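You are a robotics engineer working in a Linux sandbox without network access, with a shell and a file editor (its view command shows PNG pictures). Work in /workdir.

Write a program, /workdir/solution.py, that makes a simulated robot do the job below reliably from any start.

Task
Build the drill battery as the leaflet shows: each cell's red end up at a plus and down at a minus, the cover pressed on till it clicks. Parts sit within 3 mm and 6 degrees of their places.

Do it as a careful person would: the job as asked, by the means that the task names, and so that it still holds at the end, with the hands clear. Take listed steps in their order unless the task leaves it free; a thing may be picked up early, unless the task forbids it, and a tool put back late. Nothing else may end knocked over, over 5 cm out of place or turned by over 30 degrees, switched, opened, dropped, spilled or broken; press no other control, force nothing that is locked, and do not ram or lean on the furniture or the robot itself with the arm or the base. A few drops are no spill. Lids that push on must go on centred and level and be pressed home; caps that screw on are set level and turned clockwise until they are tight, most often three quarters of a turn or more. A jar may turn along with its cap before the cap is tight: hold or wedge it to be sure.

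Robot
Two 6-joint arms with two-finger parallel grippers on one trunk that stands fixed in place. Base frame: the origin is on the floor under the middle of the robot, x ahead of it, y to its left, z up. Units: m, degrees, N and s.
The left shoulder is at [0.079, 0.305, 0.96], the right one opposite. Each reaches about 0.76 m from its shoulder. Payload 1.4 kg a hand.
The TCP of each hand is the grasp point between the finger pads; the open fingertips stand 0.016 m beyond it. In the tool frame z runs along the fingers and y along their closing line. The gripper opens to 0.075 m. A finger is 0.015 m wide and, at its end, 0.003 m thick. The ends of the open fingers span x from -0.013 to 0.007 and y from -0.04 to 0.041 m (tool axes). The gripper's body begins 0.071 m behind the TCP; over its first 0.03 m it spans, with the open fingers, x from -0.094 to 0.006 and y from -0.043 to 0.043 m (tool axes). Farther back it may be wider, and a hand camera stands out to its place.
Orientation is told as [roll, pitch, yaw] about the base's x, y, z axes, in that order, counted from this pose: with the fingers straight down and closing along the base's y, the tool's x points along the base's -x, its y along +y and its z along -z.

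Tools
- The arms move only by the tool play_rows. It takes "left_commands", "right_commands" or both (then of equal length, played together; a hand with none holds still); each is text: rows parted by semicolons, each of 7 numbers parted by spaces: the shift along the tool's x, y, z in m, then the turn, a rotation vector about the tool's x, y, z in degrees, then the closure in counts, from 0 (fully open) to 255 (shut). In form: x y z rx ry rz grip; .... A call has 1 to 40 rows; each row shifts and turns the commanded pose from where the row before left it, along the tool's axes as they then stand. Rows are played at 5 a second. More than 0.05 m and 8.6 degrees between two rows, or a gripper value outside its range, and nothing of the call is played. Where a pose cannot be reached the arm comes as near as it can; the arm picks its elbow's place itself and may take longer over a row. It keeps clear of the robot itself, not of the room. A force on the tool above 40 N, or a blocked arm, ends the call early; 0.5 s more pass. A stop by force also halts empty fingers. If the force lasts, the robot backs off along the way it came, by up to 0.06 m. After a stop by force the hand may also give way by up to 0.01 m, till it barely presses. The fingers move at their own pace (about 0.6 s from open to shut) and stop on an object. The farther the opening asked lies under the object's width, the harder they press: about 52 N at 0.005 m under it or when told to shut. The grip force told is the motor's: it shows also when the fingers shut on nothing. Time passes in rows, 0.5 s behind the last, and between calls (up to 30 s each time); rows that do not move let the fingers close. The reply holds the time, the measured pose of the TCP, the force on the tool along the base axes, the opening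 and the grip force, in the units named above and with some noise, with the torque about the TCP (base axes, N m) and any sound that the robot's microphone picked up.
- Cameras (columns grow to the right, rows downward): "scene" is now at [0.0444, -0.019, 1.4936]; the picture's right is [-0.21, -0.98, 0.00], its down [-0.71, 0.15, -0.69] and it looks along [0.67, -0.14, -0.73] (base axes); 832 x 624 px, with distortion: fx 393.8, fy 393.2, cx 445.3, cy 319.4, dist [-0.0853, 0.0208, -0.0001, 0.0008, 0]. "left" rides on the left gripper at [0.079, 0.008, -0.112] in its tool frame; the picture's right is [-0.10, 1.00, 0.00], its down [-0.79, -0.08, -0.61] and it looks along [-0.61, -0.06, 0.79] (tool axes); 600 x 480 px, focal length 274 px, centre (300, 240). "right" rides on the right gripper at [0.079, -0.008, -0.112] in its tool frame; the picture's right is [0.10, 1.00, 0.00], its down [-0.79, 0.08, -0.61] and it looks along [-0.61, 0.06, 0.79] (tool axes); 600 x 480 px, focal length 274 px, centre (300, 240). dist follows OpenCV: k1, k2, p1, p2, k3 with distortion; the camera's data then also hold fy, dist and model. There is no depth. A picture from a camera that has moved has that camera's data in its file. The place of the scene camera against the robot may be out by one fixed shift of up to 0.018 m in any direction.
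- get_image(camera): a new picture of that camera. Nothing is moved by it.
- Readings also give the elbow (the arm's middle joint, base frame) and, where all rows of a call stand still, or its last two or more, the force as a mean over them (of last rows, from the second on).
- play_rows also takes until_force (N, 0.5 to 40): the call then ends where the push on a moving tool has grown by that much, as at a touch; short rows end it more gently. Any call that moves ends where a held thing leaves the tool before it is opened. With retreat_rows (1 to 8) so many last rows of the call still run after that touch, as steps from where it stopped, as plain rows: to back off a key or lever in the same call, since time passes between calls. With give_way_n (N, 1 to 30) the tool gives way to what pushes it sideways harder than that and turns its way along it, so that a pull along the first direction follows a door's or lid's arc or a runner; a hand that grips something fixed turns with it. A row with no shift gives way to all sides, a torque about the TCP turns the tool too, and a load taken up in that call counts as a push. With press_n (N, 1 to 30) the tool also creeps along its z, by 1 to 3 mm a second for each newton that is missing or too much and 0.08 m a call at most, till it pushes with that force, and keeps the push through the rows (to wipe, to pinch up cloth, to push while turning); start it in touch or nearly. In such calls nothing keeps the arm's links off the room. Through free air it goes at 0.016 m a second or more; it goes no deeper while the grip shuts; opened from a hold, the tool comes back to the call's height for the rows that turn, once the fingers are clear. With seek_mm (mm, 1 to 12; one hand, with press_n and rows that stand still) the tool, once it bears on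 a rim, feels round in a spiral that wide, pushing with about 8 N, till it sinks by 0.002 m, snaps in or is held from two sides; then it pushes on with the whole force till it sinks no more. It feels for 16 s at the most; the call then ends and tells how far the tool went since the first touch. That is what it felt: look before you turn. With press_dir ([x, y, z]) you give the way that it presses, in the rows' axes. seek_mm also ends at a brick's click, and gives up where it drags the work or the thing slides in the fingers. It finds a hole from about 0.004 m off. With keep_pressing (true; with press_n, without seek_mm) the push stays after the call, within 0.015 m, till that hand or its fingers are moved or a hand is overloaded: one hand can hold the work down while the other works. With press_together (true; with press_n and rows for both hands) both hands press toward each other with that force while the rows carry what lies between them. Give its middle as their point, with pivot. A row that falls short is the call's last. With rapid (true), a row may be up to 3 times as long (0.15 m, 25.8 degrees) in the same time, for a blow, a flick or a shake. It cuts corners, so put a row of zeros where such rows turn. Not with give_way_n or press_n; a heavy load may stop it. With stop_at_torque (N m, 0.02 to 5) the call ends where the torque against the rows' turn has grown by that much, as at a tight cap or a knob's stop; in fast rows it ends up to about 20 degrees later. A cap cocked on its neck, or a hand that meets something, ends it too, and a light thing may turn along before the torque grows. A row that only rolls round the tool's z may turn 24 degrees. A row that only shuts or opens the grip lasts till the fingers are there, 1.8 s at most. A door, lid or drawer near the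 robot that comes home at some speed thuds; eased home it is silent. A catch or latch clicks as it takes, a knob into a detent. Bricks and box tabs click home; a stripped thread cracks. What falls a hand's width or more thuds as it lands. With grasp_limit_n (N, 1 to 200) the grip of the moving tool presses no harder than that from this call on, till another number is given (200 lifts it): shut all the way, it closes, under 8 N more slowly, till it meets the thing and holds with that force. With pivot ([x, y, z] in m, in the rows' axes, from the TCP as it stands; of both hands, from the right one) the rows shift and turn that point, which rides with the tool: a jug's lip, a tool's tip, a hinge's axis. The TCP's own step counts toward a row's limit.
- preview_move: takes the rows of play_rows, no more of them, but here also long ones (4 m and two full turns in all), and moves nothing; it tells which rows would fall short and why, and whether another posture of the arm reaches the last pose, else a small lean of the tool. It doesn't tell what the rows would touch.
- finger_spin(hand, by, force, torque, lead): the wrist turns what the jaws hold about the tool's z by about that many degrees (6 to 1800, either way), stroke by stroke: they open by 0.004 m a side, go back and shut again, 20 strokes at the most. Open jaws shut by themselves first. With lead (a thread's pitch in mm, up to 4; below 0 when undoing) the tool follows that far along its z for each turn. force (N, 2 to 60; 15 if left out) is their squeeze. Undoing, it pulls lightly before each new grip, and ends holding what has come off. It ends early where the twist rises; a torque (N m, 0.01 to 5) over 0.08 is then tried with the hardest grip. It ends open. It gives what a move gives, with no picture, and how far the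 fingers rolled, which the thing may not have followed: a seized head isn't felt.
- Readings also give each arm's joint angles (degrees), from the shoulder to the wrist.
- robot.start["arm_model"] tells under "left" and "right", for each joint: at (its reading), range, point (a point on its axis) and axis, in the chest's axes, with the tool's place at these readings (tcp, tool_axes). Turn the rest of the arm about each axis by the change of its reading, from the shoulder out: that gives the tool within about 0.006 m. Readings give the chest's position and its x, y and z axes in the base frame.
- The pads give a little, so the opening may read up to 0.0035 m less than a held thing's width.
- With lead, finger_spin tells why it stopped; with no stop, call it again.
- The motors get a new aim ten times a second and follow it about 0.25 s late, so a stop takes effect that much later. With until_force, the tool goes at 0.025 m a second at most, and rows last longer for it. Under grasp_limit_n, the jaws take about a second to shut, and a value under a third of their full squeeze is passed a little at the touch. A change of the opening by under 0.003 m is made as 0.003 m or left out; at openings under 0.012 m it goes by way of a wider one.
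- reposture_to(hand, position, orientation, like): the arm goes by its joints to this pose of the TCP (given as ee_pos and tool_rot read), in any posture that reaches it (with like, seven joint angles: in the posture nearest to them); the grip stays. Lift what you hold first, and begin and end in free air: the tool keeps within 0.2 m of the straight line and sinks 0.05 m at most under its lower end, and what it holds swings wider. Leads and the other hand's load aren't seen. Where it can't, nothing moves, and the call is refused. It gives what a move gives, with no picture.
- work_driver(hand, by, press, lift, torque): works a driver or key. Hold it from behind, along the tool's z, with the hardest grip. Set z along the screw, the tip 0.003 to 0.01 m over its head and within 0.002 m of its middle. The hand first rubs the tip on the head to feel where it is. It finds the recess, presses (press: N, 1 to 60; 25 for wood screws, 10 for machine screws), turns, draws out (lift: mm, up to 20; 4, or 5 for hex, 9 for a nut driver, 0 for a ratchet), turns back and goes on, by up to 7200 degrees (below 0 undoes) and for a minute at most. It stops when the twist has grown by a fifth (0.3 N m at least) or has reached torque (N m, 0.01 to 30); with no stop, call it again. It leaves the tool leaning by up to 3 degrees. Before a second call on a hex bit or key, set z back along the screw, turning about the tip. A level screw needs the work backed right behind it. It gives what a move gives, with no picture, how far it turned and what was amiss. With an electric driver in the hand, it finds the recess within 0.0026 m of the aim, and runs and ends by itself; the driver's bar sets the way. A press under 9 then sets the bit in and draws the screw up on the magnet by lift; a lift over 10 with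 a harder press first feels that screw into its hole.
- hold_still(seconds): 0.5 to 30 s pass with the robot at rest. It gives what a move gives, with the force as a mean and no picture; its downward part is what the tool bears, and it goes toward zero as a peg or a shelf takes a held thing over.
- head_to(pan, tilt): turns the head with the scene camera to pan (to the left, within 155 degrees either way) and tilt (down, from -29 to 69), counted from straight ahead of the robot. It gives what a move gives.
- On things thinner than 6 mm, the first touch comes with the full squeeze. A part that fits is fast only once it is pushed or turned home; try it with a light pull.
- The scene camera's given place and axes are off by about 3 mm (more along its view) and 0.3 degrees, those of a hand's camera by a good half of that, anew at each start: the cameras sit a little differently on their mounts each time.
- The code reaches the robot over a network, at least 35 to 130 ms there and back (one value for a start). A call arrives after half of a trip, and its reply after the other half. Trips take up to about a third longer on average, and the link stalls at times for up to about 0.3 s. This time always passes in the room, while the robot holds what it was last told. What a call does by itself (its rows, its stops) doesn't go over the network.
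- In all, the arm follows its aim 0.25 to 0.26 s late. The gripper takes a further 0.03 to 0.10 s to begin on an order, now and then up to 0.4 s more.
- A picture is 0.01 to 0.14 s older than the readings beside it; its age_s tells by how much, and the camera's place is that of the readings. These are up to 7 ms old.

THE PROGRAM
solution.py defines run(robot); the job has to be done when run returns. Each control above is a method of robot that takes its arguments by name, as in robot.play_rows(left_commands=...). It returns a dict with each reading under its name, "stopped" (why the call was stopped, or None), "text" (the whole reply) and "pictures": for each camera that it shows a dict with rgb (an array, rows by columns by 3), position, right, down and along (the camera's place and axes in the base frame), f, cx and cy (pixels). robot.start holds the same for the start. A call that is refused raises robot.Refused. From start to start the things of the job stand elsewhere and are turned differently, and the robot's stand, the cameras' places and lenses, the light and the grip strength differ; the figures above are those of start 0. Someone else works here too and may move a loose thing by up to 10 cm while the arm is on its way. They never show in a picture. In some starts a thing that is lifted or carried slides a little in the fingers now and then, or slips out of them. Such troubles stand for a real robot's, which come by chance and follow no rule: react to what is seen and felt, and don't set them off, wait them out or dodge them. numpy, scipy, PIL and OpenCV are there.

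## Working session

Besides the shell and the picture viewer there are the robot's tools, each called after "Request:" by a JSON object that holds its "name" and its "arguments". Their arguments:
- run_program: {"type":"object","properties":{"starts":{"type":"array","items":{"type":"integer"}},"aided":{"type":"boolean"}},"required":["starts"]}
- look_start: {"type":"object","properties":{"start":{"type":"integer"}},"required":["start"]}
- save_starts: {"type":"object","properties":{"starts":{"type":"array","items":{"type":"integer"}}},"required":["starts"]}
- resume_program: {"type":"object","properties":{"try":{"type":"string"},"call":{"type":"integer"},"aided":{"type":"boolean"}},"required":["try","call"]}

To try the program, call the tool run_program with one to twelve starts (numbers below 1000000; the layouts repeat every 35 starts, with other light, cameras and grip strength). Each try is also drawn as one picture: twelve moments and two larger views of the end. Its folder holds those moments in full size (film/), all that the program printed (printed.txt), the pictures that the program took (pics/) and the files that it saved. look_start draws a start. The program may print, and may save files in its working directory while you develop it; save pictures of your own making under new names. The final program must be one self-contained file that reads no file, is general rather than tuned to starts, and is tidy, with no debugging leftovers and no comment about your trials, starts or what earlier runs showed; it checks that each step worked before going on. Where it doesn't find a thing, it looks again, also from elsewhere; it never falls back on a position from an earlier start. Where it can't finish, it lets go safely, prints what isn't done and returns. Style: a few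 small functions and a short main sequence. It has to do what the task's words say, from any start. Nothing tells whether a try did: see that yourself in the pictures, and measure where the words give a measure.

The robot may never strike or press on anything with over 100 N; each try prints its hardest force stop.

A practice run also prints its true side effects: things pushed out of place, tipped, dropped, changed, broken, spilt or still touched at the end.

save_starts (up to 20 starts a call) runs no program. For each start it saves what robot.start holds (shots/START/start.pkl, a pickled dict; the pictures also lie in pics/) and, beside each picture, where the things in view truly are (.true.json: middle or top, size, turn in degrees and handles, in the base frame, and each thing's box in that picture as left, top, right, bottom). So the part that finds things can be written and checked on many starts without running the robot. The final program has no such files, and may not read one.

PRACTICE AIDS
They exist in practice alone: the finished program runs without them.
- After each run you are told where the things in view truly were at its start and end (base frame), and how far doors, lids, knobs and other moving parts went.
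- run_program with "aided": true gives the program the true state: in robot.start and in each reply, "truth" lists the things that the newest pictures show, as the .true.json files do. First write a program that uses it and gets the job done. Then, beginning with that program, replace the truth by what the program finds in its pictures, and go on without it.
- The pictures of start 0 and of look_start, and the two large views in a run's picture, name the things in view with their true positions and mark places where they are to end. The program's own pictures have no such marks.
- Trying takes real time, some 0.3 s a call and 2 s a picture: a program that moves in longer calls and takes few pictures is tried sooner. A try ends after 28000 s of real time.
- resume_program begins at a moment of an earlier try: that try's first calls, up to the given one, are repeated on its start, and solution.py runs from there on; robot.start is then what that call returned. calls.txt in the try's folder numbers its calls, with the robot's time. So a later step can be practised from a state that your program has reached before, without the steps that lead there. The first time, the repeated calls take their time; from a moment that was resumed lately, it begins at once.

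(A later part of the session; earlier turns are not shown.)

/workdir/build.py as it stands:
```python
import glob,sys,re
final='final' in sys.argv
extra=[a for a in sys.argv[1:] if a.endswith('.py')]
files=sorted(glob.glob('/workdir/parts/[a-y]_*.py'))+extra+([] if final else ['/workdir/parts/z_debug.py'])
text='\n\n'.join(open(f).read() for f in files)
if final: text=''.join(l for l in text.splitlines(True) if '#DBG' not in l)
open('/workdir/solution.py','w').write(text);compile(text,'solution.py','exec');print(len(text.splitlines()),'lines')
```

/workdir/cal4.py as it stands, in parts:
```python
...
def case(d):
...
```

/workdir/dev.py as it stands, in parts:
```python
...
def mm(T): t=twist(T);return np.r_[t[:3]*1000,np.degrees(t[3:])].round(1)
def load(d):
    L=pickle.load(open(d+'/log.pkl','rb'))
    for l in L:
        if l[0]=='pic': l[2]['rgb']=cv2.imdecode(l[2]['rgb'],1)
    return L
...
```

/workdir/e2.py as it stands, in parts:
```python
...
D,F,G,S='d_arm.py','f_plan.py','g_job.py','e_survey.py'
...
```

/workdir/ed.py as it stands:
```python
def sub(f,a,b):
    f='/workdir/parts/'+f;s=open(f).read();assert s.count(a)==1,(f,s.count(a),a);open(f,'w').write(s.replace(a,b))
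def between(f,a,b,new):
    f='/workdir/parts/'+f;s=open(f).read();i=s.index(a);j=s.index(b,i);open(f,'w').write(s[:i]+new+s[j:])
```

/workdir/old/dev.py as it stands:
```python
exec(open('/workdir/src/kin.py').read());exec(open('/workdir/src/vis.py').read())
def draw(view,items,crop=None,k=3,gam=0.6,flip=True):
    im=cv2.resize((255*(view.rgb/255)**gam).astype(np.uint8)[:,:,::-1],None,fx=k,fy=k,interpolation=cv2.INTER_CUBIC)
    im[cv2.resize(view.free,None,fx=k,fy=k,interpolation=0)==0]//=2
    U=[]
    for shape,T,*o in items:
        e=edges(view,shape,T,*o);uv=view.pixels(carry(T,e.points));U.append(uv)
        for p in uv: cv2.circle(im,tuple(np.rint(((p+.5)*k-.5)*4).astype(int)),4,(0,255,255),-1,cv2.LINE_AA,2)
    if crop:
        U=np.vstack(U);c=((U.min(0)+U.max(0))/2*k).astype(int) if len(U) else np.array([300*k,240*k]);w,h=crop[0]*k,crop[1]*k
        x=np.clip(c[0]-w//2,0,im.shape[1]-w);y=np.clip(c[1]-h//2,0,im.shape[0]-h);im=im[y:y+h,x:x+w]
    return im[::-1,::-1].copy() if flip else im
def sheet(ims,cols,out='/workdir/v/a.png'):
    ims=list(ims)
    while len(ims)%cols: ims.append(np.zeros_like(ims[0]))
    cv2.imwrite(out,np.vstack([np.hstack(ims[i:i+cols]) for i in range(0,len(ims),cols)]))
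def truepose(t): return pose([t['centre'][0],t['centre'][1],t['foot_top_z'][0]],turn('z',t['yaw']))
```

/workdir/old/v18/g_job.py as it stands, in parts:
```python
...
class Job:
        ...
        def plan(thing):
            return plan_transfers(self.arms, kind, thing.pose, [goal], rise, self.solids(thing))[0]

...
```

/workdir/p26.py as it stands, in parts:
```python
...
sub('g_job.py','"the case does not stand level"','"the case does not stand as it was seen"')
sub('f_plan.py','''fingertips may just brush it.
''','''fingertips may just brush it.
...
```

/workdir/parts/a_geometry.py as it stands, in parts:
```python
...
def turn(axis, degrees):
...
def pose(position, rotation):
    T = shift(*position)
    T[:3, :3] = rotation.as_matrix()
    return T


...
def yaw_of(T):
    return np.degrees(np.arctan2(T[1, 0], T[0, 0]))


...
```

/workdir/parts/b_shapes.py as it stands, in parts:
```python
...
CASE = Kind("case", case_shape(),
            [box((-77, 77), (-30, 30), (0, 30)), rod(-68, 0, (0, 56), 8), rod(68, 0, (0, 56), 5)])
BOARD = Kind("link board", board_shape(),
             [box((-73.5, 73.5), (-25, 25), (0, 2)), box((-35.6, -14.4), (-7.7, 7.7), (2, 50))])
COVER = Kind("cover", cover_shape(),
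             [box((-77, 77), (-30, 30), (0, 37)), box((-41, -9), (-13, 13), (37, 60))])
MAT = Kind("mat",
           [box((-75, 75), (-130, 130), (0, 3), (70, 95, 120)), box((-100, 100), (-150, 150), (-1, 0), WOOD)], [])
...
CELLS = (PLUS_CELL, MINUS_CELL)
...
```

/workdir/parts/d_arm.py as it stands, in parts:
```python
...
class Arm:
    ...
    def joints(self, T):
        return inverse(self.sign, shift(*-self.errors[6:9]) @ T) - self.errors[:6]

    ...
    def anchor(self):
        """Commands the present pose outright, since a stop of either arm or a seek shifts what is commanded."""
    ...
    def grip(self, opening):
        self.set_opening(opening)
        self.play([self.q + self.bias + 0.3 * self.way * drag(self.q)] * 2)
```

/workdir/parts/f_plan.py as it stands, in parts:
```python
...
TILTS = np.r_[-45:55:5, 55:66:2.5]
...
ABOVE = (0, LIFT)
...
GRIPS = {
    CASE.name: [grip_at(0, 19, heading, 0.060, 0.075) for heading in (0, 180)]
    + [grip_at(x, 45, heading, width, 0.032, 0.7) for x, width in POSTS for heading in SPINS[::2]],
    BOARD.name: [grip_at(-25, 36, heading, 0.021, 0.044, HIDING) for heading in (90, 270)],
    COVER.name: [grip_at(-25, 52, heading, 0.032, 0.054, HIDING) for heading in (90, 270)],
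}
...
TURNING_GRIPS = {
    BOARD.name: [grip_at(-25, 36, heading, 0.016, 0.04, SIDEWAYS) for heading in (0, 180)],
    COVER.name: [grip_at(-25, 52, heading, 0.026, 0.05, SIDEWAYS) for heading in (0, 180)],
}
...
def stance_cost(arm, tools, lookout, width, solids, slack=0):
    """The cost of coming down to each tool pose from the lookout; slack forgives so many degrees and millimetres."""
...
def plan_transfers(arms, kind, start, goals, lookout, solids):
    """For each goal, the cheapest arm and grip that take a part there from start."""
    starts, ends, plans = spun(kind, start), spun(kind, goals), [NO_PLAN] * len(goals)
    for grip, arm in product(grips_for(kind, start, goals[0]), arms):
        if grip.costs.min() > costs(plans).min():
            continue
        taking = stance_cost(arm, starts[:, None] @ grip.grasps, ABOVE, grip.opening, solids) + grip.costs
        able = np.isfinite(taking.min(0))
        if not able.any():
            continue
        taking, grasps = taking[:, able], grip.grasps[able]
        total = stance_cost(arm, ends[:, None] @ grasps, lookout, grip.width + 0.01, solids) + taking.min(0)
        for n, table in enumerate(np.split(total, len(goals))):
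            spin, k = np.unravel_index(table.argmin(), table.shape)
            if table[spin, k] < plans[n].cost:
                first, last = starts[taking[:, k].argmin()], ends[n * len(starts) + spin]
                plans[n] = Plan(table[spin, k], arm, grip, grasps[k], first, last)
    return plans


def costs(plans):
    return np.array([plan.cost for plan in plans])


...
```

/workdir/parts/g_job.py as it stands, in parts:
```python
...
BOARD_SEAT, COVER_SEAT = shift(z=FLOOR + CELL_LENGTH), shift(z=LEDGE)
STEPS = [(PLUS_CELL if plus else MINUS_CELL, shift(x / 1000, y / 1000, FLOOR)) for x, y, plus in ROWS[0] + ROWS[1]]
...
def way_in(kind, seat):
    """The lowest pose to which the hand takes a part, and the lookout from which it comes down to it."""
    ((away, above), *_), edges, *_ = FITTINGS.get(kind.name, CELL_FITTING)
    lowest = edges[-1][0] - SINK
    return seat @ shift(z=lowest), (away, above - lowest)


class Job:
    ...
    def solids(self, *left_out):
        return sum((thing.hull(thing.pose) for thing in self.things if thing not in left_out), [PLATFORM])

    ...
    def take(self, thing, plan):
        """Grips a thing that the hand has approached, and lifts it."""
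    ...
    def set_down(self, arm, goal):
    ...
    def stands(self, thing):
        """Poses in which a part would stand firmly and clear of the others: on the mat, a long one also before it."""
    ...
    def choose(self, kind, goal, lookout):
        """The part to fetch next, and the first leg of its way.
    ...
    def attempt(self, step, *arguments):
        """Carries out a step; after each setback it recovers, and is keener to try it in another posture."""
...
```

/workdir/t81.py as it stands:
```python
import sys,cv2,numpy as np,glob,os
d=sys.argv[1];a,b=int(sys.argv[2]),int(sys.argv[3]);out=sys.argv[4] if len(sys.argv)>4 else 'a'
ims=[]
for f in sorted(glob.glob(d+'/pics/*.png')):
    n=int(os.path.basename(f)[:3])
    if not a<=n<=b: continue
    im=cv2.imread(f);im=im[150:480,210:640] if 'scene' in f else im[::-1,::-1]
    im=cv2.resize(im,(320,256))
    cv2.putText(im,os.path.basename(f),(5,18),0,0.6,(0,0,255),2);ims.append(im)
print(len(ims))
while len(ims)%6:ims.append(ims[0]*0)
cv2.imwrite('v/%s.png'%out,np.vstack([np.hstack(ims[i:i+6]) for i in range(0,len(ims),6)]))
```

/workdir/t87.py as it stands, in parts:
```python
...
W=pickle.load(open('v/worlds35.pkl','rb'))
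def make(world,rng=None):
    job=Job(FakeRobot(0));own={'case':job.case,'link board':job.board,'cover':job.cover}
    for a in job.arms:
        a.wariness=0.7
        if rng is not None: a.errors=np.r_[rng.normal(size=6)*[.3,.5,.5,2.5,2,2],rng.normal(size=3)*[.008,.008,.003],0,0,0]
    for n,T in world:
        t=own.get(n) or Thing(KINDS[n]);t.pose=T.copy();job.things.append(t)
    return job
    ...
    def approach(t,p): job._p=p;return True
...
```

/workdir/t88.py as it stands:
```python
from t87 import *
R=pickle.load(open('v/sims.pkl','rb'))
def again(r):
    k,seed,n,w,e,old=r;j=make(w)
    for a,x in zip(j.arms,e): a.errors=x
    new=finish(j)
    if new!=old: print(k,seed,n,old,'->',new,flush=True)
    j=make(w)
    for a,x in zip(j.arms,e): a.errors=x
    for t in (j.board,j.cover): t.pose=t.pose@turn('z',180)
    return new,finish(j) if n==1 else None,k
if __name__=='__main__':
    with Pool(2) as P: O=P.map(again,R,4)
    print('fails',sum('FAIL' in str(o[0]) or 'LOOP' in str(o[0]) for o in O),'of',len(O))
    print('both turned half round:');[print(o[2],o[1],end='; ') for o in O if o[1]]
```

```bash
cd /workdir && cat > t89.py <<'E'
from t87 import *
j=make(pickle.load(open('v/w367b.pkl','rb')));j.case.parts=list(STEPS[:10]);b=j.board;sol=j.solids(b);S=j.stands(b);a=j.arms[0]
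for g in TURNING_GRIPS[BOARD.name]:
    for name,T in [('start',b.pose)]+[(mm(s)[[0,1,5]],s) for s in S if yaw_of(s)<0]:
        c=stance_cost(a,T@g.grasps,ABOVE,g.opening,sol)+g.costs;k=c.argmin() if np.isfinite(c).any() else 9
        print(name,'%.1f'%c[k],TILTS[np.isfinite(c)],a.joints(T@g.grasps[k]).round())
E
python t89.py
```

```text
start 1.5 [-15. -10.  -5.   0.   5.  10.  15.  20.  25.  30.  35.  40.  45.] [  7.  36. 103.  40.  95.  82.]
[444.7  35.6 -89. ] 1.3 [-10.  -5.   0.   5.  10.  15.  20.  25.  30.  35.  40.  45.] [ 33.  50.  77.  47.  82. -55.]
[ 443.7   95.6 -119. ] 1.4 [-15. -10.  -5.   0.   5.  10.  15.  20.  25.  30.  35.  40.  45.] [ 29.  46.  85.  50.  85. -90.]
[443.7  95.6 -89. ] 1.3 [-15. -10.  -5.   0.   5.  10.  15.  20.  25.  30.  35.  40.  45.] [ 27.  43.  89.  43.  81. -62.]
[442.6 155.6 -89. ] 1.3 [-15. -10.  -5.   0.   5.  10.  15.  20.  25.  30.  35.  40.  45.] [ 21.  41.  94.  43.  85. -68.]
[441.6 215.6 -89. ] 1.3 [-15. -10.  -5.   0.   5.  10.  15.  20.  25.  30.  35.  40.  45.] [ 13.  37. 100.  41.  85. -76.]
[441.6 215.6 -59. ] 1.2 [-15. -10.  -5.   0.   5.  10.  15.  20.  25.  30.  35.  40.  45.] [ 11.  34. 105.  34.  83. -47.]
[ 576.8  -82.1 -179. ] inf [] [  38.   84.   14.   83.   90. -141.]
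start 1.5 [-15. -10.  -5.   0.   5.  10.  15.  20.  25.  30.  35.  40.] [ 15.  35. 104.  40.  85. -89.]
[444.7  35.6 -89. ] inf [] [ 27.  45.  86.  48.  90. 118.]
[ 443.7   95.6 -119. ] 1.4 [-15. -10.  -5.   0.   5.  10.  15.  20.  25.  30.  35.  40.  45.] [21. 47. 83. 49. 95. 82.]
[443.7  95.6 -89. ] 2.1 [-15. -10.  -5.   0.   5.] [ 17.  40.  98.  41.  85. 109.]
[442.6 155.6 -89. ] 1.7 [-15. -10.  -5.   0.   5.  10.  15.  20.] [ 11.  37. 101.  42.  90. 102.]
[441.6 215.6 -89. ] 1.5 [-15. -10.  -5.   0.   5.  10.  15.  20.  25.  30.  35.] [  5.  36. 102.  42.  95.  96.]
[441.6 215.6 -59. ] inf [] [  4.  30. 113.  37.  90. 125.]
[ 576.8  -82.1 -179. ] inf [] [33. 84. 14. 82. 90. 34.]
```

```bash
cd /workdir && cat > t89.py <<'E'
from t87 import *
R=pickle.load(open('v/sims.pkl','rb'))
def show(j):
    j.things=[t for t in j.things if t.kind not in CELLS];j.case.parts=list(STEPS[:10])
    print([(t.kind.name,mm(t.pose)[[0,1,5]].tolist()) for t in j.things if t.kind in(CASE,BOARD,COVER,MAT)])
    for b,seat in ((j.board,BOARD_SEAT),(j.cover,COVER_SEAT)):
        goal,look=way_in(b.kind,j.case.pose@seat);S=j.stands(b);sol=j.solids(b)
        if not j.choose(b.kind,goal,look)[1].arm:
            print(b.kind.name,len(S),[(mm(s)[[0,1,5]].round().tolist(),'%.1f %.1f'%(p.cost,plan_transfers(j.arms,b.kind,s,[goal],look,sol)[0].cost)) for s,p in zip(S,plan_transfers(j.arms,b.kind,b.pose,S,ABOVE,sol))] if len(S) else '');return
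        j.things.remove(b);j.case.parts.append((b.kind,seat))
for k,seed,n,w,e,old in R:
    if (k,seed,n) in((17,0,1),(17,0,3),(10,0,1),(10,1,1),(13,0,1),(34,1,1)):
        j=make(w)
        for a,x in zip(j.arms,e): a.errors=x
        if k!=17:
            for t in (j.board,j.cover): t.pose=t.pose@turn('z',180)
        print('==',k,seed,n);show(j)
E
python t89.py; python - <<'E'
from t87 import *
print('board/cover middles ahead of the mat:',np.sort([round((inv(dict(w)['mat'])@dict(w)[n])[0,3],3) for w in W.values() for n in('link board','cover')])[[0,5,35,-5,-1]])
E
```

```text
== 10 0 1
[('case', [512.5, 81.9, -91.0]), ('link board', [413.9, 159.7, 110.3]), ('cover', [442.0, -7.1, 102.3]), ('mat', [551.2, 82.1, 1.0])]
link board 6 [([419.0, 200.0, 91.0], '0.6 inf'), ([419.0, 200.0, -89.0], 'inf 0.4'), ([418.0, 260.0, 91.0], '0.6 inf'), ([418.0, 260.0, 121.0], '0.6 inf'), ([418.0, 260.0, -89.0], 'inf 0.4'), ([418.0, 260.0, -59.0], 'inf 0.4')]
== 10 1 1
[('case', [513.3, 52.0, -87.7]), ('link board', [401.4, 181.4, 87.7]), ('cover', [405.9, -50.0, 93.5]), ('mat', [551.2, 82.1, 1.0])]
cover 22 [([424.0, -100.0, 61.0], '0.1 inf'), ([424.0, -100.0, 91.0], '0.1 inf'), ([424.0, -100.0, -119.0], 'inf 0.8'), ([424.0, -100.0, -89.0], 'inf 0.8'), ([423.0, -40.0, 91.0], '0.1 inf'), ([423.0, -40.0, 121.0], '0.1 inf'), ([423.0, -40.0, -89.0], 'inf 0.8'), ([423.0, -40.0, -59.0], 'inf 0.9'), ([422.0, 20.0, 91.0], '0.1 inf'), ([422.0, 20.0, -89.0], 'inf 0.8'), ([421.0, 80.0, 91.0], '0.3 inf'), ([421.0, 80.0, -89.0], 'inf 0.8'), ([420.0, 140.0, 61.0], '0.3 inf'), ([420.0, 140.0, 91.0], '0.3 inf'), ([420.0, 140.0, -119.0], 'inf 0.8'), ([420.0, 140.0, -89.0], 'inf 0.8'), ([419.0, 200.0, 91.0], '0.3 inf'), ([419.0, 200.0, 121.0], '0.3 inf'), ([419.0, 200.0, -89.0], 'inf 0.8'), ([419.0,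 200.0, -59.0], 'inf 0.8'), ([418.0, 260.0, 91.0], '0.2 inf'), ([418.0, 260.0, -89.0], 'inf 0.8')]
== 13 0 1
[('case', [464.7, 89.6, 92.4]), ('link board', [344.3, 158.5, -98.8]), ('cover', [385.0, -26.3, -97.1]), ('mat', [504.0, 84.4, -0.2])]
link board 8 [([374.0, 145.0, 90.0], 'inf 0.4'), ([374.0, 145.0, -90.0], '0.5 inf'), ([374.0, 205.0, 90.0], 'inf 0.4'), ([374.0, 205.0, -90.0], '0.5 inf'), ([375.0, 265.0, 90.0], 'inf 0.4'), ([375.0, 265.0, 120.0], 'inf 0.4'), ([375.0, 265.0, -90.0], '0.5 inf'), ([375.0, 265.0, -60.0], '0.5 inf')]
== 17 0 1
[('case', [535.0, 94.8, -101.9]), ('link board', [414.2, 173.5, 80.7]), ('cover', [436.4, -106.3, -98.7]), ('mat', [576.1, 37.5, 0.9])]
link board 14 [([445.0, 96.0, 91.0], '0.6 inf'), ([445.0, 96.0, -89.0], 'inf 0.5'), ([444.0, 156.0, 91.0], '0.6 inf'), ([444.0, 156.0, -89.0], 'inf 0.5'), ([443.0, 216.0, 91.0], '0.5 inf'), ([443.0, 216.0, 121.0], '0.6 inf'), ([443.0, 216.0, -89.0], 'inf 0.5'), ([443.0, 216.0, -59.0], 'inf 0.5'), ([578.0, -82.0, 1.0], 'inf inf'), ([578.0, -82.0, -179.0], 'inf inf'), ([577.0, -22.0, 31.0], '1.5 inf'), ([577.0, -22.0, 61.0], '1.5 inf'), ([577.0, -22.0, -149.0], 'inf 1.7'), ([577.0, -22.0, -119.0], 'inf 1.0')]
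== 17 0 3
[('case', [535.0, 94.8, -101.9]), ('link board', [416.1, 270.9, 94.3]), ('cover', [440.1, -122.2, -117.5]), ('mat', [576.1, 37.5, 0.9])]
link board 12 [([445.0, 96.0, 91.0], '0.6 inf'), ([445.0, 96.0, -89.0], 'inf 0.5'), ([444.0, 156.0, 91.0], '0.6 inf'), ([444.0, 156.0, -89.0], 'inf 0.5'), ([443.0, 216.0, 91.0], '0.5 inf'), ([443.0, 216.0, 121.0], '0.6 inf'), ([443.0, 216.0, -89.0], 'inf 0.5'), ([443.0, 216.0, -59.0], 'inf 0.5'), ([577.0, -22.0, 31.0], '1.5 inf'), ([577.0, -22.0, 61.0], '1.5 inf'), ([577.0, -22.0, -149.0], 'inf 1.7'), ([577.0, -22.0, -119.0], 'inf 1.0')]
== 34 1 1
[('case', [522.3, 88.6, -88.8]), ('link board', [414.4, 108.8, 102.4]), ('cover', [488.3, -123.8, 77.2]), ('mat', [565.5, 32.4, 2.0])]
link board 6 [([434.0, 88.0, 92.0], '0.6 inf'), ([434.0, 88.0, -88.0], 'inf 0.5'), ([432.0, 148.0, 92.0], '0.6 inf'), ([432.0, 148.0, -88.0], 'inf 0.5'), ([429.0, 208.0, 92.0], '0.6 inf'), ([429.0, 208.0, -88.0], 'inf 0.5')]
board/cover middles ahead of the mat: [-0.158 -0.152 -0.134 -0.108 -0.069]
```

```bash
cd /workdir && python - <<'E'
from ed import *
sub('f_plan.py','''        if grip.costs.min() > costs(plans).min():''','''        if kind.name not in TURNING_GRIPS and grip.costs.min() > costs(plans).min():''')
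E
time python t88.py
```

```text
15 1 3 ['l1.3', 'r1.4>l0.8'] -> ['l1.3', 'r*1.3>r0.7']
17 0 0 ['l0.7>l1.4', 'l1.0'] -> ['l*1.7>l0.4', 'l1.0']
17 0 1 ['FAIL', 'l0.8'] -> ['l*1.8>l0.5', 'l0.8']
17 0 2 ['l1.9>r0.8>l0.5', 'l1.4'] -> ['l*1.8>l0.5', 'l1.4']
17 0 3 ['FAIL', 'l0.8'] -> ['l*1.9>l0.5', 'l0.8']
18 1 0 ['l1.7>l0.5', 'l1.7'] -> ['l*2.1>r0.3', 'l1.7']
18 1 1 ['r2.8', 'r1.6>r0.6'] -> ['r2.8', 'l*1.3>l0.7']
18 1 3 ['l2.9>l0.5', 'l1.3'] -> ['l*1.9>r0.3', 'l1.3']
29 0 0 ['l1.2', 'l2.6>l0.5'] -> ['l1.2', 'l*2.4>l0.5']
29 1 0 ['l1.3', 'r2.6>l0.5'] -> ['l1.3', 'l*2.4>l0.5']
29 0 3 ['l3.6>l0.3', 'l0.6'] -> ['l*2.2>l0.3', 'l0.6']
29 1 1 ['l3.0', 'r2.9>l0.5'] -> ['l3.0', 'r*2.7>l0.5']
fails 0 of 280
both turned half round:
0 ['l*1.6>r0.4', 'r0.4>r0.8']; 0 ['l1.8>r0.4', 'r0.3>r0.8']; 1 ['l1.1>r0.5', 'r0.1>l1.0']; 1 ['l1.6>r0.5', 'r0.4>r0.9']; 2 ['l0.6>r0.4', 'r0.7>r0.7']; 2 ['l0.7>r0.4', 'l0.4>r0.7']; 3 ['l0.8>r0.7', 'r1.1']; 3 ['l0.9>r0.5', 'r0.9']; 4 ['r1.2', 'l2.0']; 4 ['l0.6>r0.3', 'r0.3>r0.6']; 5 ['r0.6', 'r0.7>r0.7']; 5 ['r0.7', 'r0.1>l0.8']; 6 ['l0.6>r0.7', 'r0.3>l0.8']; 6 ['l0.6>r0.4', 'r0.3>r0.8']; 7 ['l0.6>r0.4', 'r0.3>r0.9']; 7 ['r0.6', 'l2.5']; 8 ['r0.9>r0.5', 'r0.5>r0.7']; 8 ['r1.3>r0.4', 'r0.7>r0.7']; 9 ['l0.6>r0.6', 'l2.2']; 9 ['l0.6>r0.7', 'l1.2']; 10 ['l*1.7>l0.4', 'r0.4>l0.7']; 10 ['l1.1>l0.6', 'l*1.4>l0.8']; 11 ['l0.6>r0.4', 'l0.9>r0.7']; 11 ['r1.5', 'r0.7>r0.9']; 12 ['r1.2', 'r0.6']; 12 ['r0.6', 'r0.4>r0.8']; 13 ['l*1.8>l0.4', 'r0.1>l0.7']; 13 ['l0.9>l0.5', 'l0.8>l0.8']; 14 ['l2.2', 'r0.6>r0.6']; 14 ['l3.0', 'r*1.4>r0.5']; 15 ['r2.8', 'r2.3']; 15 ['r*1.7>r0.4', 'r*1.4>r0.6']; 16 ['l0.6>r0.4', 'r*1.2>r0.8']; 16 ['l0.6>r0.4', 'r0.5>r0.8']; 17 ['l0.7', 'r0.4>l0.8']; 17 ['l1.2', 'r0.2>l1.6']; 18 ['l2.1', 'l0.9']; 18 ['r*2.3>r0.3', 'r*1.4>r0.6']; 19 ['r1.3', 'r1.1'];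 19 ['r0.7', 'r0.7']; 20 ['l0.9>l0.6', 'r0.2>l0.5']; 20 ['l*1.8>l0.3', 'r0.1>l0.5']; 21 ['r0.6', 'r0.8']; 21 ['r0.9', 'r0.7']; 22 ['l0.9>r0.3', 'r0.5>r0.7']; 22 ['l0.8>r0.3', 'r0.3>r0.8']; 23 ['l0.6>r0.3', 'r0.4>r0.8']; 23 ['l1.7', 'r0.3>r0.7']; 24 ['l0.7>r0.5', 'r0.1>l0.7']; 24 ['l0.7>l0.5', 'r0.1>l0.6']; 25 ['l0.8>l0.8', 'r0.4>l1.0']; 25 ['l1.3>l0.7', 'r0.4>l1.0']; 26 ['r0.8', 'r0.2>r1.3']; 26 ['r1.1', 'r0.1>l0.9']; 27 ['l0.7>r0.4', 'r0.5']; 27 ['l0.8>r0.4', 'r0.5']; 28 ['l0.8>r0.5', 'r0.4>r1.0']; 28 ['l0.7>r0.6', 'r0.4>r1.1']; 29 ['l*2.6>l0.3', 'r0.6>l0.5']; 29 ['r2.5>l0.3', 'r2.8>l0.5']; 30 ['l2.0', 'r0.9>r1.0']; 30 ['l2.2', 'r0.9>r0.9']; 31 ['l0.9>l1.0', 'r*1.5>l1.2']; 31 ['l0.6>r0.9', 'r*1.4>r1.3']; 32 ['r1.2', 'r1.4']; 32 ['r1.3', 'r*1.2>r0.6']; 33 ['l0.6>r0.6', 'r0.3>l0.9']; 33 ['l0.6>r0.6', 'r0.3>l1.0']; 34 ['l1.3>l0.5', 'r0.3>l0.8']; 34 ['l*1.9>l0.5', 'r0.4>l0.8']; 
real	1m17.470s
user	2m31.896s
sys	0m1.076s
```

```bash
cd /workdir && cat > x_turn.py <<'E'
def run(robot):
    robot.start["pictures"]={s:robot.get_image(camera=s)["pictures"][s] for s in ("left","right")}
    job=Job(robot)
    for arm in job.arms: arm.anchor()
    job.case.parts=list(STEPS[:10])
    job.attempt(job.survey);job.attempt(job.get_bearings)
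    job.attempt(job.fit,10)
    def spin():
        usual,GRIPS[COVER.name]=GRIPS[COVER.name],[]
        try:
            c=job.cover;S=job.stands(c);S=S[[abs(yaw_of(inv(c.pose)@s))>140 for s in S]]
            plans=plan_transfers(job.arms,COVER,c.pose,S,ABOVE,job.solids(c));plan=plans[costs(plans).argmin()]
        finally: GRIPS[COVER.name]=usual
        if job.approach(c,plan): job.take(c,plan);job.set_down(plan.arm,plan.goal)
    job.attempt(spin);job.attempt(spin)
    job.attempt(job.fit,11);job.attempt(job.park,job.arms)
E
python build.py x_turn.py
```

```text
1596 lines
```

Request:
{"name": "resume_program", "arguments": {"try": "039_start367", "call": 331, "aided": true}}

```text
start 367: the program ran to its end; ended at 851 s after 125 calls; force stops 0; side effects: none; picture: runs/040_start367/film.png
truly, at the start (base frame, m): battery case middle [0.537, 0.025, 0.771], turned -164.0 degrees; battery cell middle [0.398, 0.379, 0.761], turned 107.0 degrees; battery cell middle [0.515, 0.285, 0.765], turned 90.0 degrees; battery cell middle [0.515, 0.23, 0.765], turned 90.0 degrees; battery cell middle [0.559, 0.425, 0.761], turned 179.0 degrees; battery cell middle [0.657, 0.39, 0.761], turned 35.0 degrees; battery cell middle [0.519, -0.154, 0.765], turned 90.0 degrees; battery cell middle [0.519, -0.209, 0.765], turned 90.0 degrees; battery cell middle [0.519, -0.264, 0.765], turned 90.0 degrees; battery cell middle [0.579, -0.154, 0.765], turned 90.0 degrees; battery cell middle [0.778, -0.197, 0.761], turned -113.0 degrees; link board middle [0.42, 0.246, 0.765], turned 77.0 degrees; battery cover middle [0.418, -0.164, 0.77], turned -99.0 degrees; punch box middle [0.33, -0.54, 0.748], turned -4.0 degrees; brown mailer left inner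 wall middle [0.348, -0.642, 0.741], turned to -0.0 degrees (shut 90.0, open 0.0); brown mailer left wall top middle [0.348, -0.674, 0.741], turned to -0.0 degrees (shut 90.0, open 0.0)
truly, at the end (base frame, m): battery case middle [0.513, 0.064, 0.771], turned -104.0 degrees; link board middle [0.513, 0.064, 0.815], turned -104.0 degrees; battery cover middle [0.513, 0.064, 0.796], turned -104.0 degrees; punch box middle [0.33, -0.54, 0.748], turned -4.0 degrees; brown mailer left inner wall middle [0.348, -0.642, 0.741], turned to -0.0 degrees (shut 90.0, open 0.0); brown mailer left wall top middle [0.348, -0.674, 0.741], turned to -0.0 degrees (shut 90.0, open 0.0); brown mailer left front ear middle [0.273, -0.719, 0.741], turned to -0.0 degrees (shut 90.0, open 0.0); brown mailer left outer wall middle [0.348, -0.707, 0.741], turned to -0.0 degrees (shut 90.0, open 0.0); brown mailer left back ear middle [0.424, -0.719, 0.741], turned to 0.0 degrees (shut 90.0, open 0.0); brown mailer front wall middle [0.272, -0.815, 0.741], turned to 0.0 degrees (shut 90.0, open 0.0); brown mailer middle [0.348, -0.815, 0.741], turned -90.0 degrees
truly, parts that move: brown mailer left inner wall turns from 90 (shut) to 0 (open) degrees: -0 at the start, -0 to -0 on the way, -0 at the end; brown mailer left wall top turns from 90 (shut) to 0 (open) degrees: -0 at the start, -0 to -0 on the way, -0 at the end; brown mailer left front ear turns from 90 (shut) to 0 (open) degrees: -0 at the start, -0 to -0 on the way, -0 at the end; brown mailer left outer wall turns from 90 (shut) to 0 (open) degrees: -0 at the start, -0 to -0 on the way, -0 at the end; brown mailer left back ear turns from 90 (shut) to 0 (open) degrees: 0 at the start, 0 to 0 on the way, 0 at the end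; brown mailer front wall turns from 90 (shut) to 0 (open) degrees: 0 at the start, 0 to 0 on the way, 0 at the end
```

```bash
cd /workdir && python build.py final; cut -c1-200 runs/040_start367/notes.txt | grep -v "rough\|chart\|aim\|survey" | sed -n 11,200p; python t81.py runs/040_start367 398 520
```

```text
1505 lines
[17 646] errors right [-0.05  0.52 -0.09  0.05  1.12 -0.71 15.55  3.14  4.04  0.16 -0.09 -0.11]
[17 646] travel right arch 0 tries 1 gap 0.053 [-50.  -5. 103.  72.  90.   0.]
[20 656] == take link board left cost 1.8 0.016 tilt 0 [438.1 252.1 740.    0.    0.   76.1] [444.4 155.3 743.    0.    0.  -89.2]
[21 667] travel left arch 0 tries 1 gap 0.040 [  4.  28. 101.  51.  88.  82.]
[23 672] sight  board 0.58 [-1.1  3.7 -0.9  0.6  0.   0.8]
[25 674] sight  board 0.53 [ 0.5  0.2 -0.6 -0.  -0.5 -0.1]
[26 676] reach [-0.3 -0.6  0.5  0.1  0.2 -0.2]
[26 676] grasp [-0.3 -0.6  0.5  0.1  0.2 -0.2]
[27 677] width 0.0152
[29 679] held  board 0.61 [ 0.2 -0.8  1.5 -0.2  0.6  0.2]
[29 679] travel left arch 0 tries 1 gap 0.027 [ 23.  35.  90.  56.  88. -63.]
[31 687] held  board 0.64 [ 0.   0.6 -0.  -0.2  0.  -0. ]
[33 690] set down [ 0.8  0.3 -3.2  0.  -0.5 -0.3]
[35 693] == take link board left cost 0.7 0.021 tilt 25 [444.7 154.5 739.8  -0.3  -0.4 -89.4] [ 531.5   65.3  789.    -0.    -0.  -103.2]
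[35 693] travel left arch 0 tries 1 gap 0.020 [ 19.  21. 114.  23.  97.  21.]
[37 698] sight  board 0.56 [-2.6  3.7  1.6 -0.1  0.4  0.1]
[39 700] sight  board 0.56 [-0.4 -0.5  0.1 -0.2  0.2  0.1]
[40 701] reach [ 0.2 -0.9 -1.6  0.2 -0.2 -0. ]
[40 701] grasp [ 0.2 -0.9 -1.6  0.2 -0.2 -0. ]
[41 702] width 0.0212
[43 704] held  board 0.46 [ 0.8 -1.1 -0.2 -0.2 -0.1 -0.3]
[43 704] travel left arch 0 tries 1 gap 0.024 [25. 47. 61. 48. 94. 13.]
[45 709] held  board 0.50 [-0.   0.   0.   0.1  0.  -0. ]
[45 709] sight case 0.50 [-2.9 -0.   1.4  0.   0.2 -0.9]
[47 714] held  board 0.59 [ 0.  -0.  -0.  -0.1 -0.   0. ]
[47 714] sight case 0.61 [ 0.1  0.4 -0.5  0.1 -0.1  0.1]
[49 716] held  board 0.59 [ 0. -0.  0. -0.  0.  0.]
[49 716] sight case 0.61 [-0.8  0.5  0.1  0.1 -0.   0.1]
[51 720] edge 0.009 OK [ 0.3 -0.1  0.2 -0.6  0.1  0.2] [0.0, 0.7, 3.6]
[54 722] sight case 0.55 [-0.8  0.1  0.5  0.1  0.1  0. ]
[54 722] inspect  board [0.84 0.45 0.13 0.28]
[54 722] == take cover right cost 1.4 0.026 tilt 5 [ 434.8 -166.3  740.    -0.    -0.   -99.1] [447.  -24.6 743.    0.    0.  120.8]
[54 722] travel left arch 0 tries 1 gap 0.015 [-50.  -5. 103.  72.  90.   0.]
[56 732] travel right arch 0 tries 1 gap 0.045 [ 27.  34.  88.  55.  85. -54.]
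[58 738] sight cover 0.85 [-2.8 -1.7 -0.5 -1.1  0.   0.5]
[60 740] sight cover 0.85 [-0.1  0.1  0.   0.   0.   0. ]
[61 741] reach [ 1.  -0.3 -0.   0.1  0.1 -0.1]
[61 741] grasp [ 1.  -0.3 -0.   0.1  0.1 -0.1]
[62 742] width 0.0256
[64 744] held cover 0.81 [ 1.   0.7  0.   0.1 -0.2 -0.1]
[64 744] travel right arch 0 tries 1 gap 0.027 [30. 46. 66. 67. 94. 89.]
[66 752] held cover 0.82 [-0.   0.1  0.   0.3 -0.   0. ]
[69 756] set down [-1.1 -0.4 -1.1 -0.   0.4 -0.3]
[71 759] == take cover right cost 1.5 0.026 tilt 5 [447.9 -25.4 741.9  -0.4   0.2 120.5] [ 448.7 -144.6  743.     0.     0.   -89.2]
[71 759] travel right arch 0 tries 1 gap 0.030 [30. 46. 67. 67. 94. 90.]
[73 760] sight cover 0.94 [-1.8  0.3 -0.2 -0.6  0.6 -0.6]
[75 762] sight cover 0.91 [ 1.  -0.8 -0.7 -0.2  0.   0.1]
[76 764] reach [-0.7  0.9 -1.4 -0.1  0.1  0.1]
[76 764] grasp [-0.7  0.9 -1.4 -0.1  0.1  0.1]
[77 765] width 0.0256
[79 767] held cover 0.81 [-0.  -0.3 -0.   0.3  0.3  0.1]
[79 767] travel right arch 0 tries 1 gap 0.026 [ 29.  37.  81.  59.  84. -61.]
[81 775] held cover 0.77 [ 0.1 -0.2  0.  -0.3  0.  -0. ]
[83 778] set down [ 0.7 -0.8 -3.4 -0.3 -0.  -0.2]
[85 781] == take cover left cost 1.2 0.032 tilt 35 [ 447.9 -145.4  739.6   -0.3    0.2  -89.4] [ 533.3   69.3  764.2    0.3   -0.  -103.8]
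[85 781] travel right arch 0 tries 1 gap 0.025 [-50.  -5. 103.  72.  90.   0.]
[87 789] travel left arch 0 tries 1 gap 0.043 [ 53.  58.  48.  53. 116.  51.]
[89 797] sight cover 0.89 [-4.   2.7  1.7 -0.1 -0.3 -0.1]
[91 798] sight cover 0.88 [-0.3  0.7  0.3  0.1  0.   0.1]
[92 800] reach [-1.  -2.2 -1.9  0.4 -0.3 -0.2]
[93 801] grasp [-0.2  1.9 -0.9  0.3  1.  -0.2]
[94 803] width 0.0312
[96 805] held cover 0.74 [-1.9  0.5  1.2  0.1 -0.1  0.1]
[96 805] travel left arch 3 tries 2 gap 0.021 [24. 40. 68. 39. 95. 11.]
[98 808] held cover 0.73 [-0.  0. -0. -0. -0. -0.]
[98 808] sight case 0.60 [ 1.2 -0.  -0.3 -0.3 -0.2 -0.2]
[98 808] travel left arch 0 tries 1 gap 0.010 [25. 32. 83. 33. 95. 12.]
[100 812] held cover 0.79 [ 0.  0. -0.  0. -0. -0.]
[100 812] sight case 0.45 [-0.1  0.1 -0.1 -0.   0.  -0.2]
[102 814] held cover 0.80 [-0. -0.  0. -0.  0.  0.]
[102 814] sight case 0.53 [-0.7 -0.1 -0.4  0.1  0.   0.1]
[104 817] held cover 0.78 [ 0. -0.  0. -0. -0. -0.]
[104 817] sight case 0.53 [-0.6  0.   0.3  0.1  0.   0.1]
[106 821] edge 0.0394 OK [ 0.1 -2.4 28.4 -1.   0.3 -0.1] [-0.5, -1.0, 2.6]
[107 821] held cover 0.80 [ 0.  0. -0.  0.  0. -0.]
[107 821] sight case 0.51 [-0.1 -0.1 -0.3  0.1 -0.  -0.1]
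[109 822] held cover 0.83 [ 0. -0.  0. -0.  0.  0.]
[109 822] sight case 0.56 [ 0.   0.3  0.4  0.1 -0.   0.1]
[111 826] edge 0.0264 OK [-0.7 -3.  17.1 -1.4  0.6 -0.3] [0.0, -1.0, 2.5]
[113 827] held cover 0.88 [ 0.   0.1 -0.1  0.  -0.  -0.1]
[113 827] sight case 0.59 [ 1.6 -0.9 -0.4  0.  -0.  -0.2]
[116 830] held cover 0.88 [-0.  0.  0.  0.  0. -0.]
[116 830] sight case 0.61 [ 1.5 -0.6 -0.4  0.  -0.  -0.3]
[118 832] held cover 0.89 [-0. -0.  0. -0. -0. -0.]
[118 832] sight case 0.61 [ 0.5 -0.3 -0.1  0.  -0.   0. ]
[120 835] edge 0.008 OK [-1.2  0.5  1.9 -0.8 -0.1  0.3] [-0.5, 0.3, 4.9]
[121 838] TEXT None ['heard: snap']
[121 838] push 16 [-1.7  1.5  1.7 -0.4 -0.1  0.3] [-0.9, 0.4, 0.0] [0.04, -0.27, 0.02]
[124 840] sight case 0.83 [-2.3  1.4  1.  -0.3  0.   0.4]
[124 840] inspect cover [0.78 0.56 0.7  0.38]
[124 840] travel left arch 3 tries 2 gap 0.011 [-50.  -5. 103.  72.  90.   0.]
32
```

View /workdir/v/a.png

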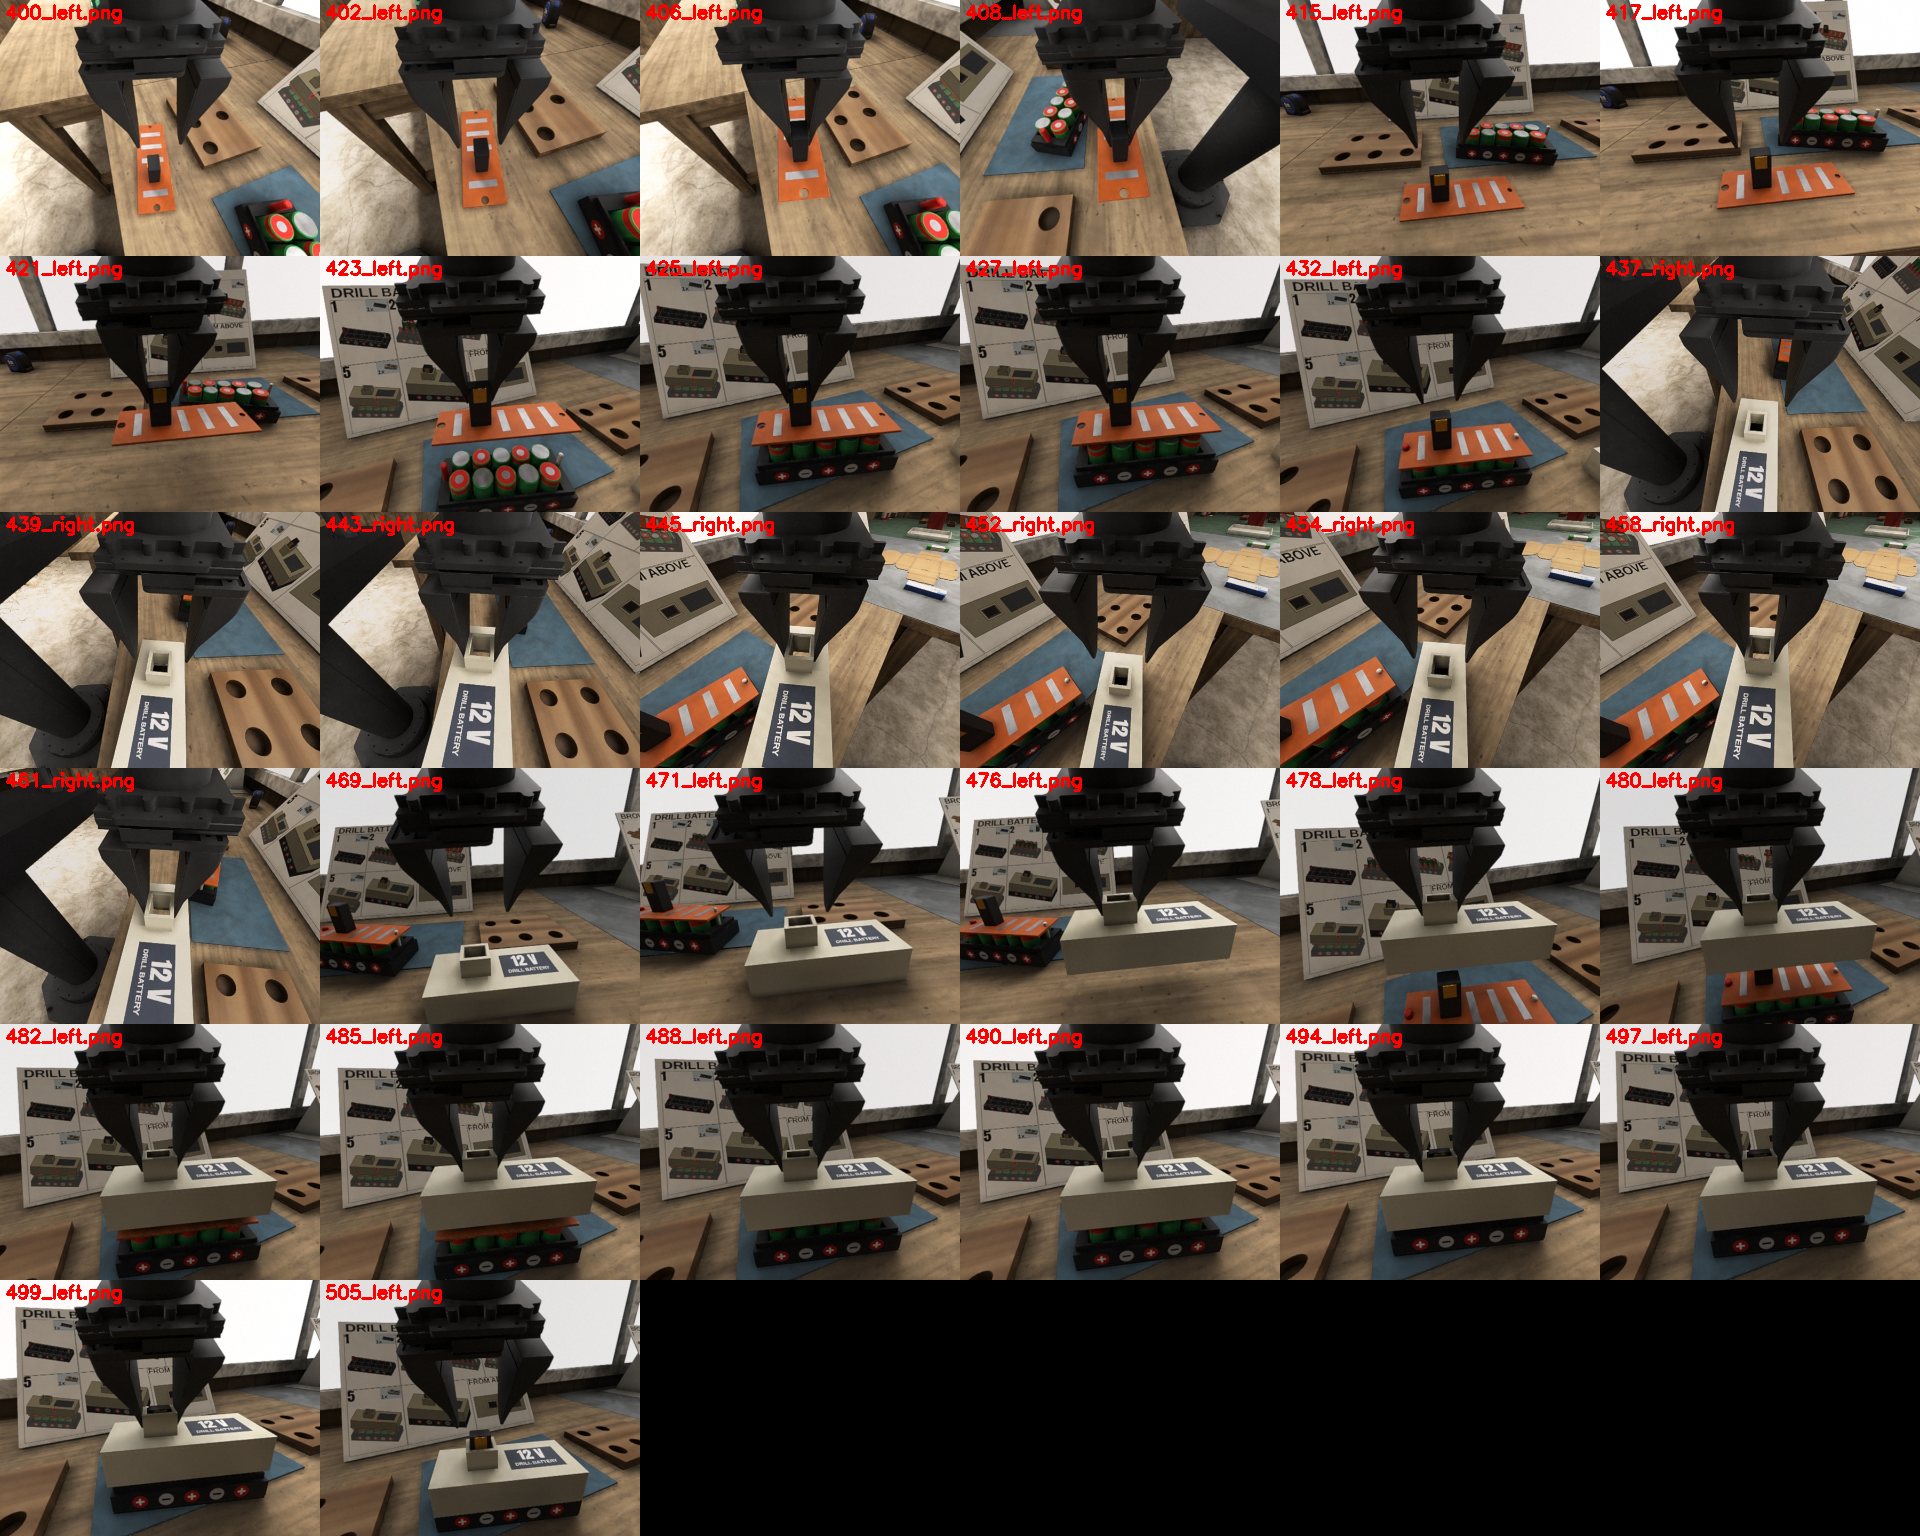

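```bash
cd /workdir && mkdir -p old/v29 && cp parts/*.py old/v29/ && python build.py final && cp solution.py old/v29/solution_final.py && wc -l solution.py && awk 'length>120' solution.py | wc -l && grep -n "open(\|pickle\|print(\|note(\|truth" solution.py | head -20; python -m pyflakes solution.py 2>&1 | head
```

```text
1505 lines
1505 solution.py
0
1492:        print("Stopped because %s. Still to be fitted: %s." % (trouble, dict(left) or "nothing"))
python3.13: No module named pyflakes
```

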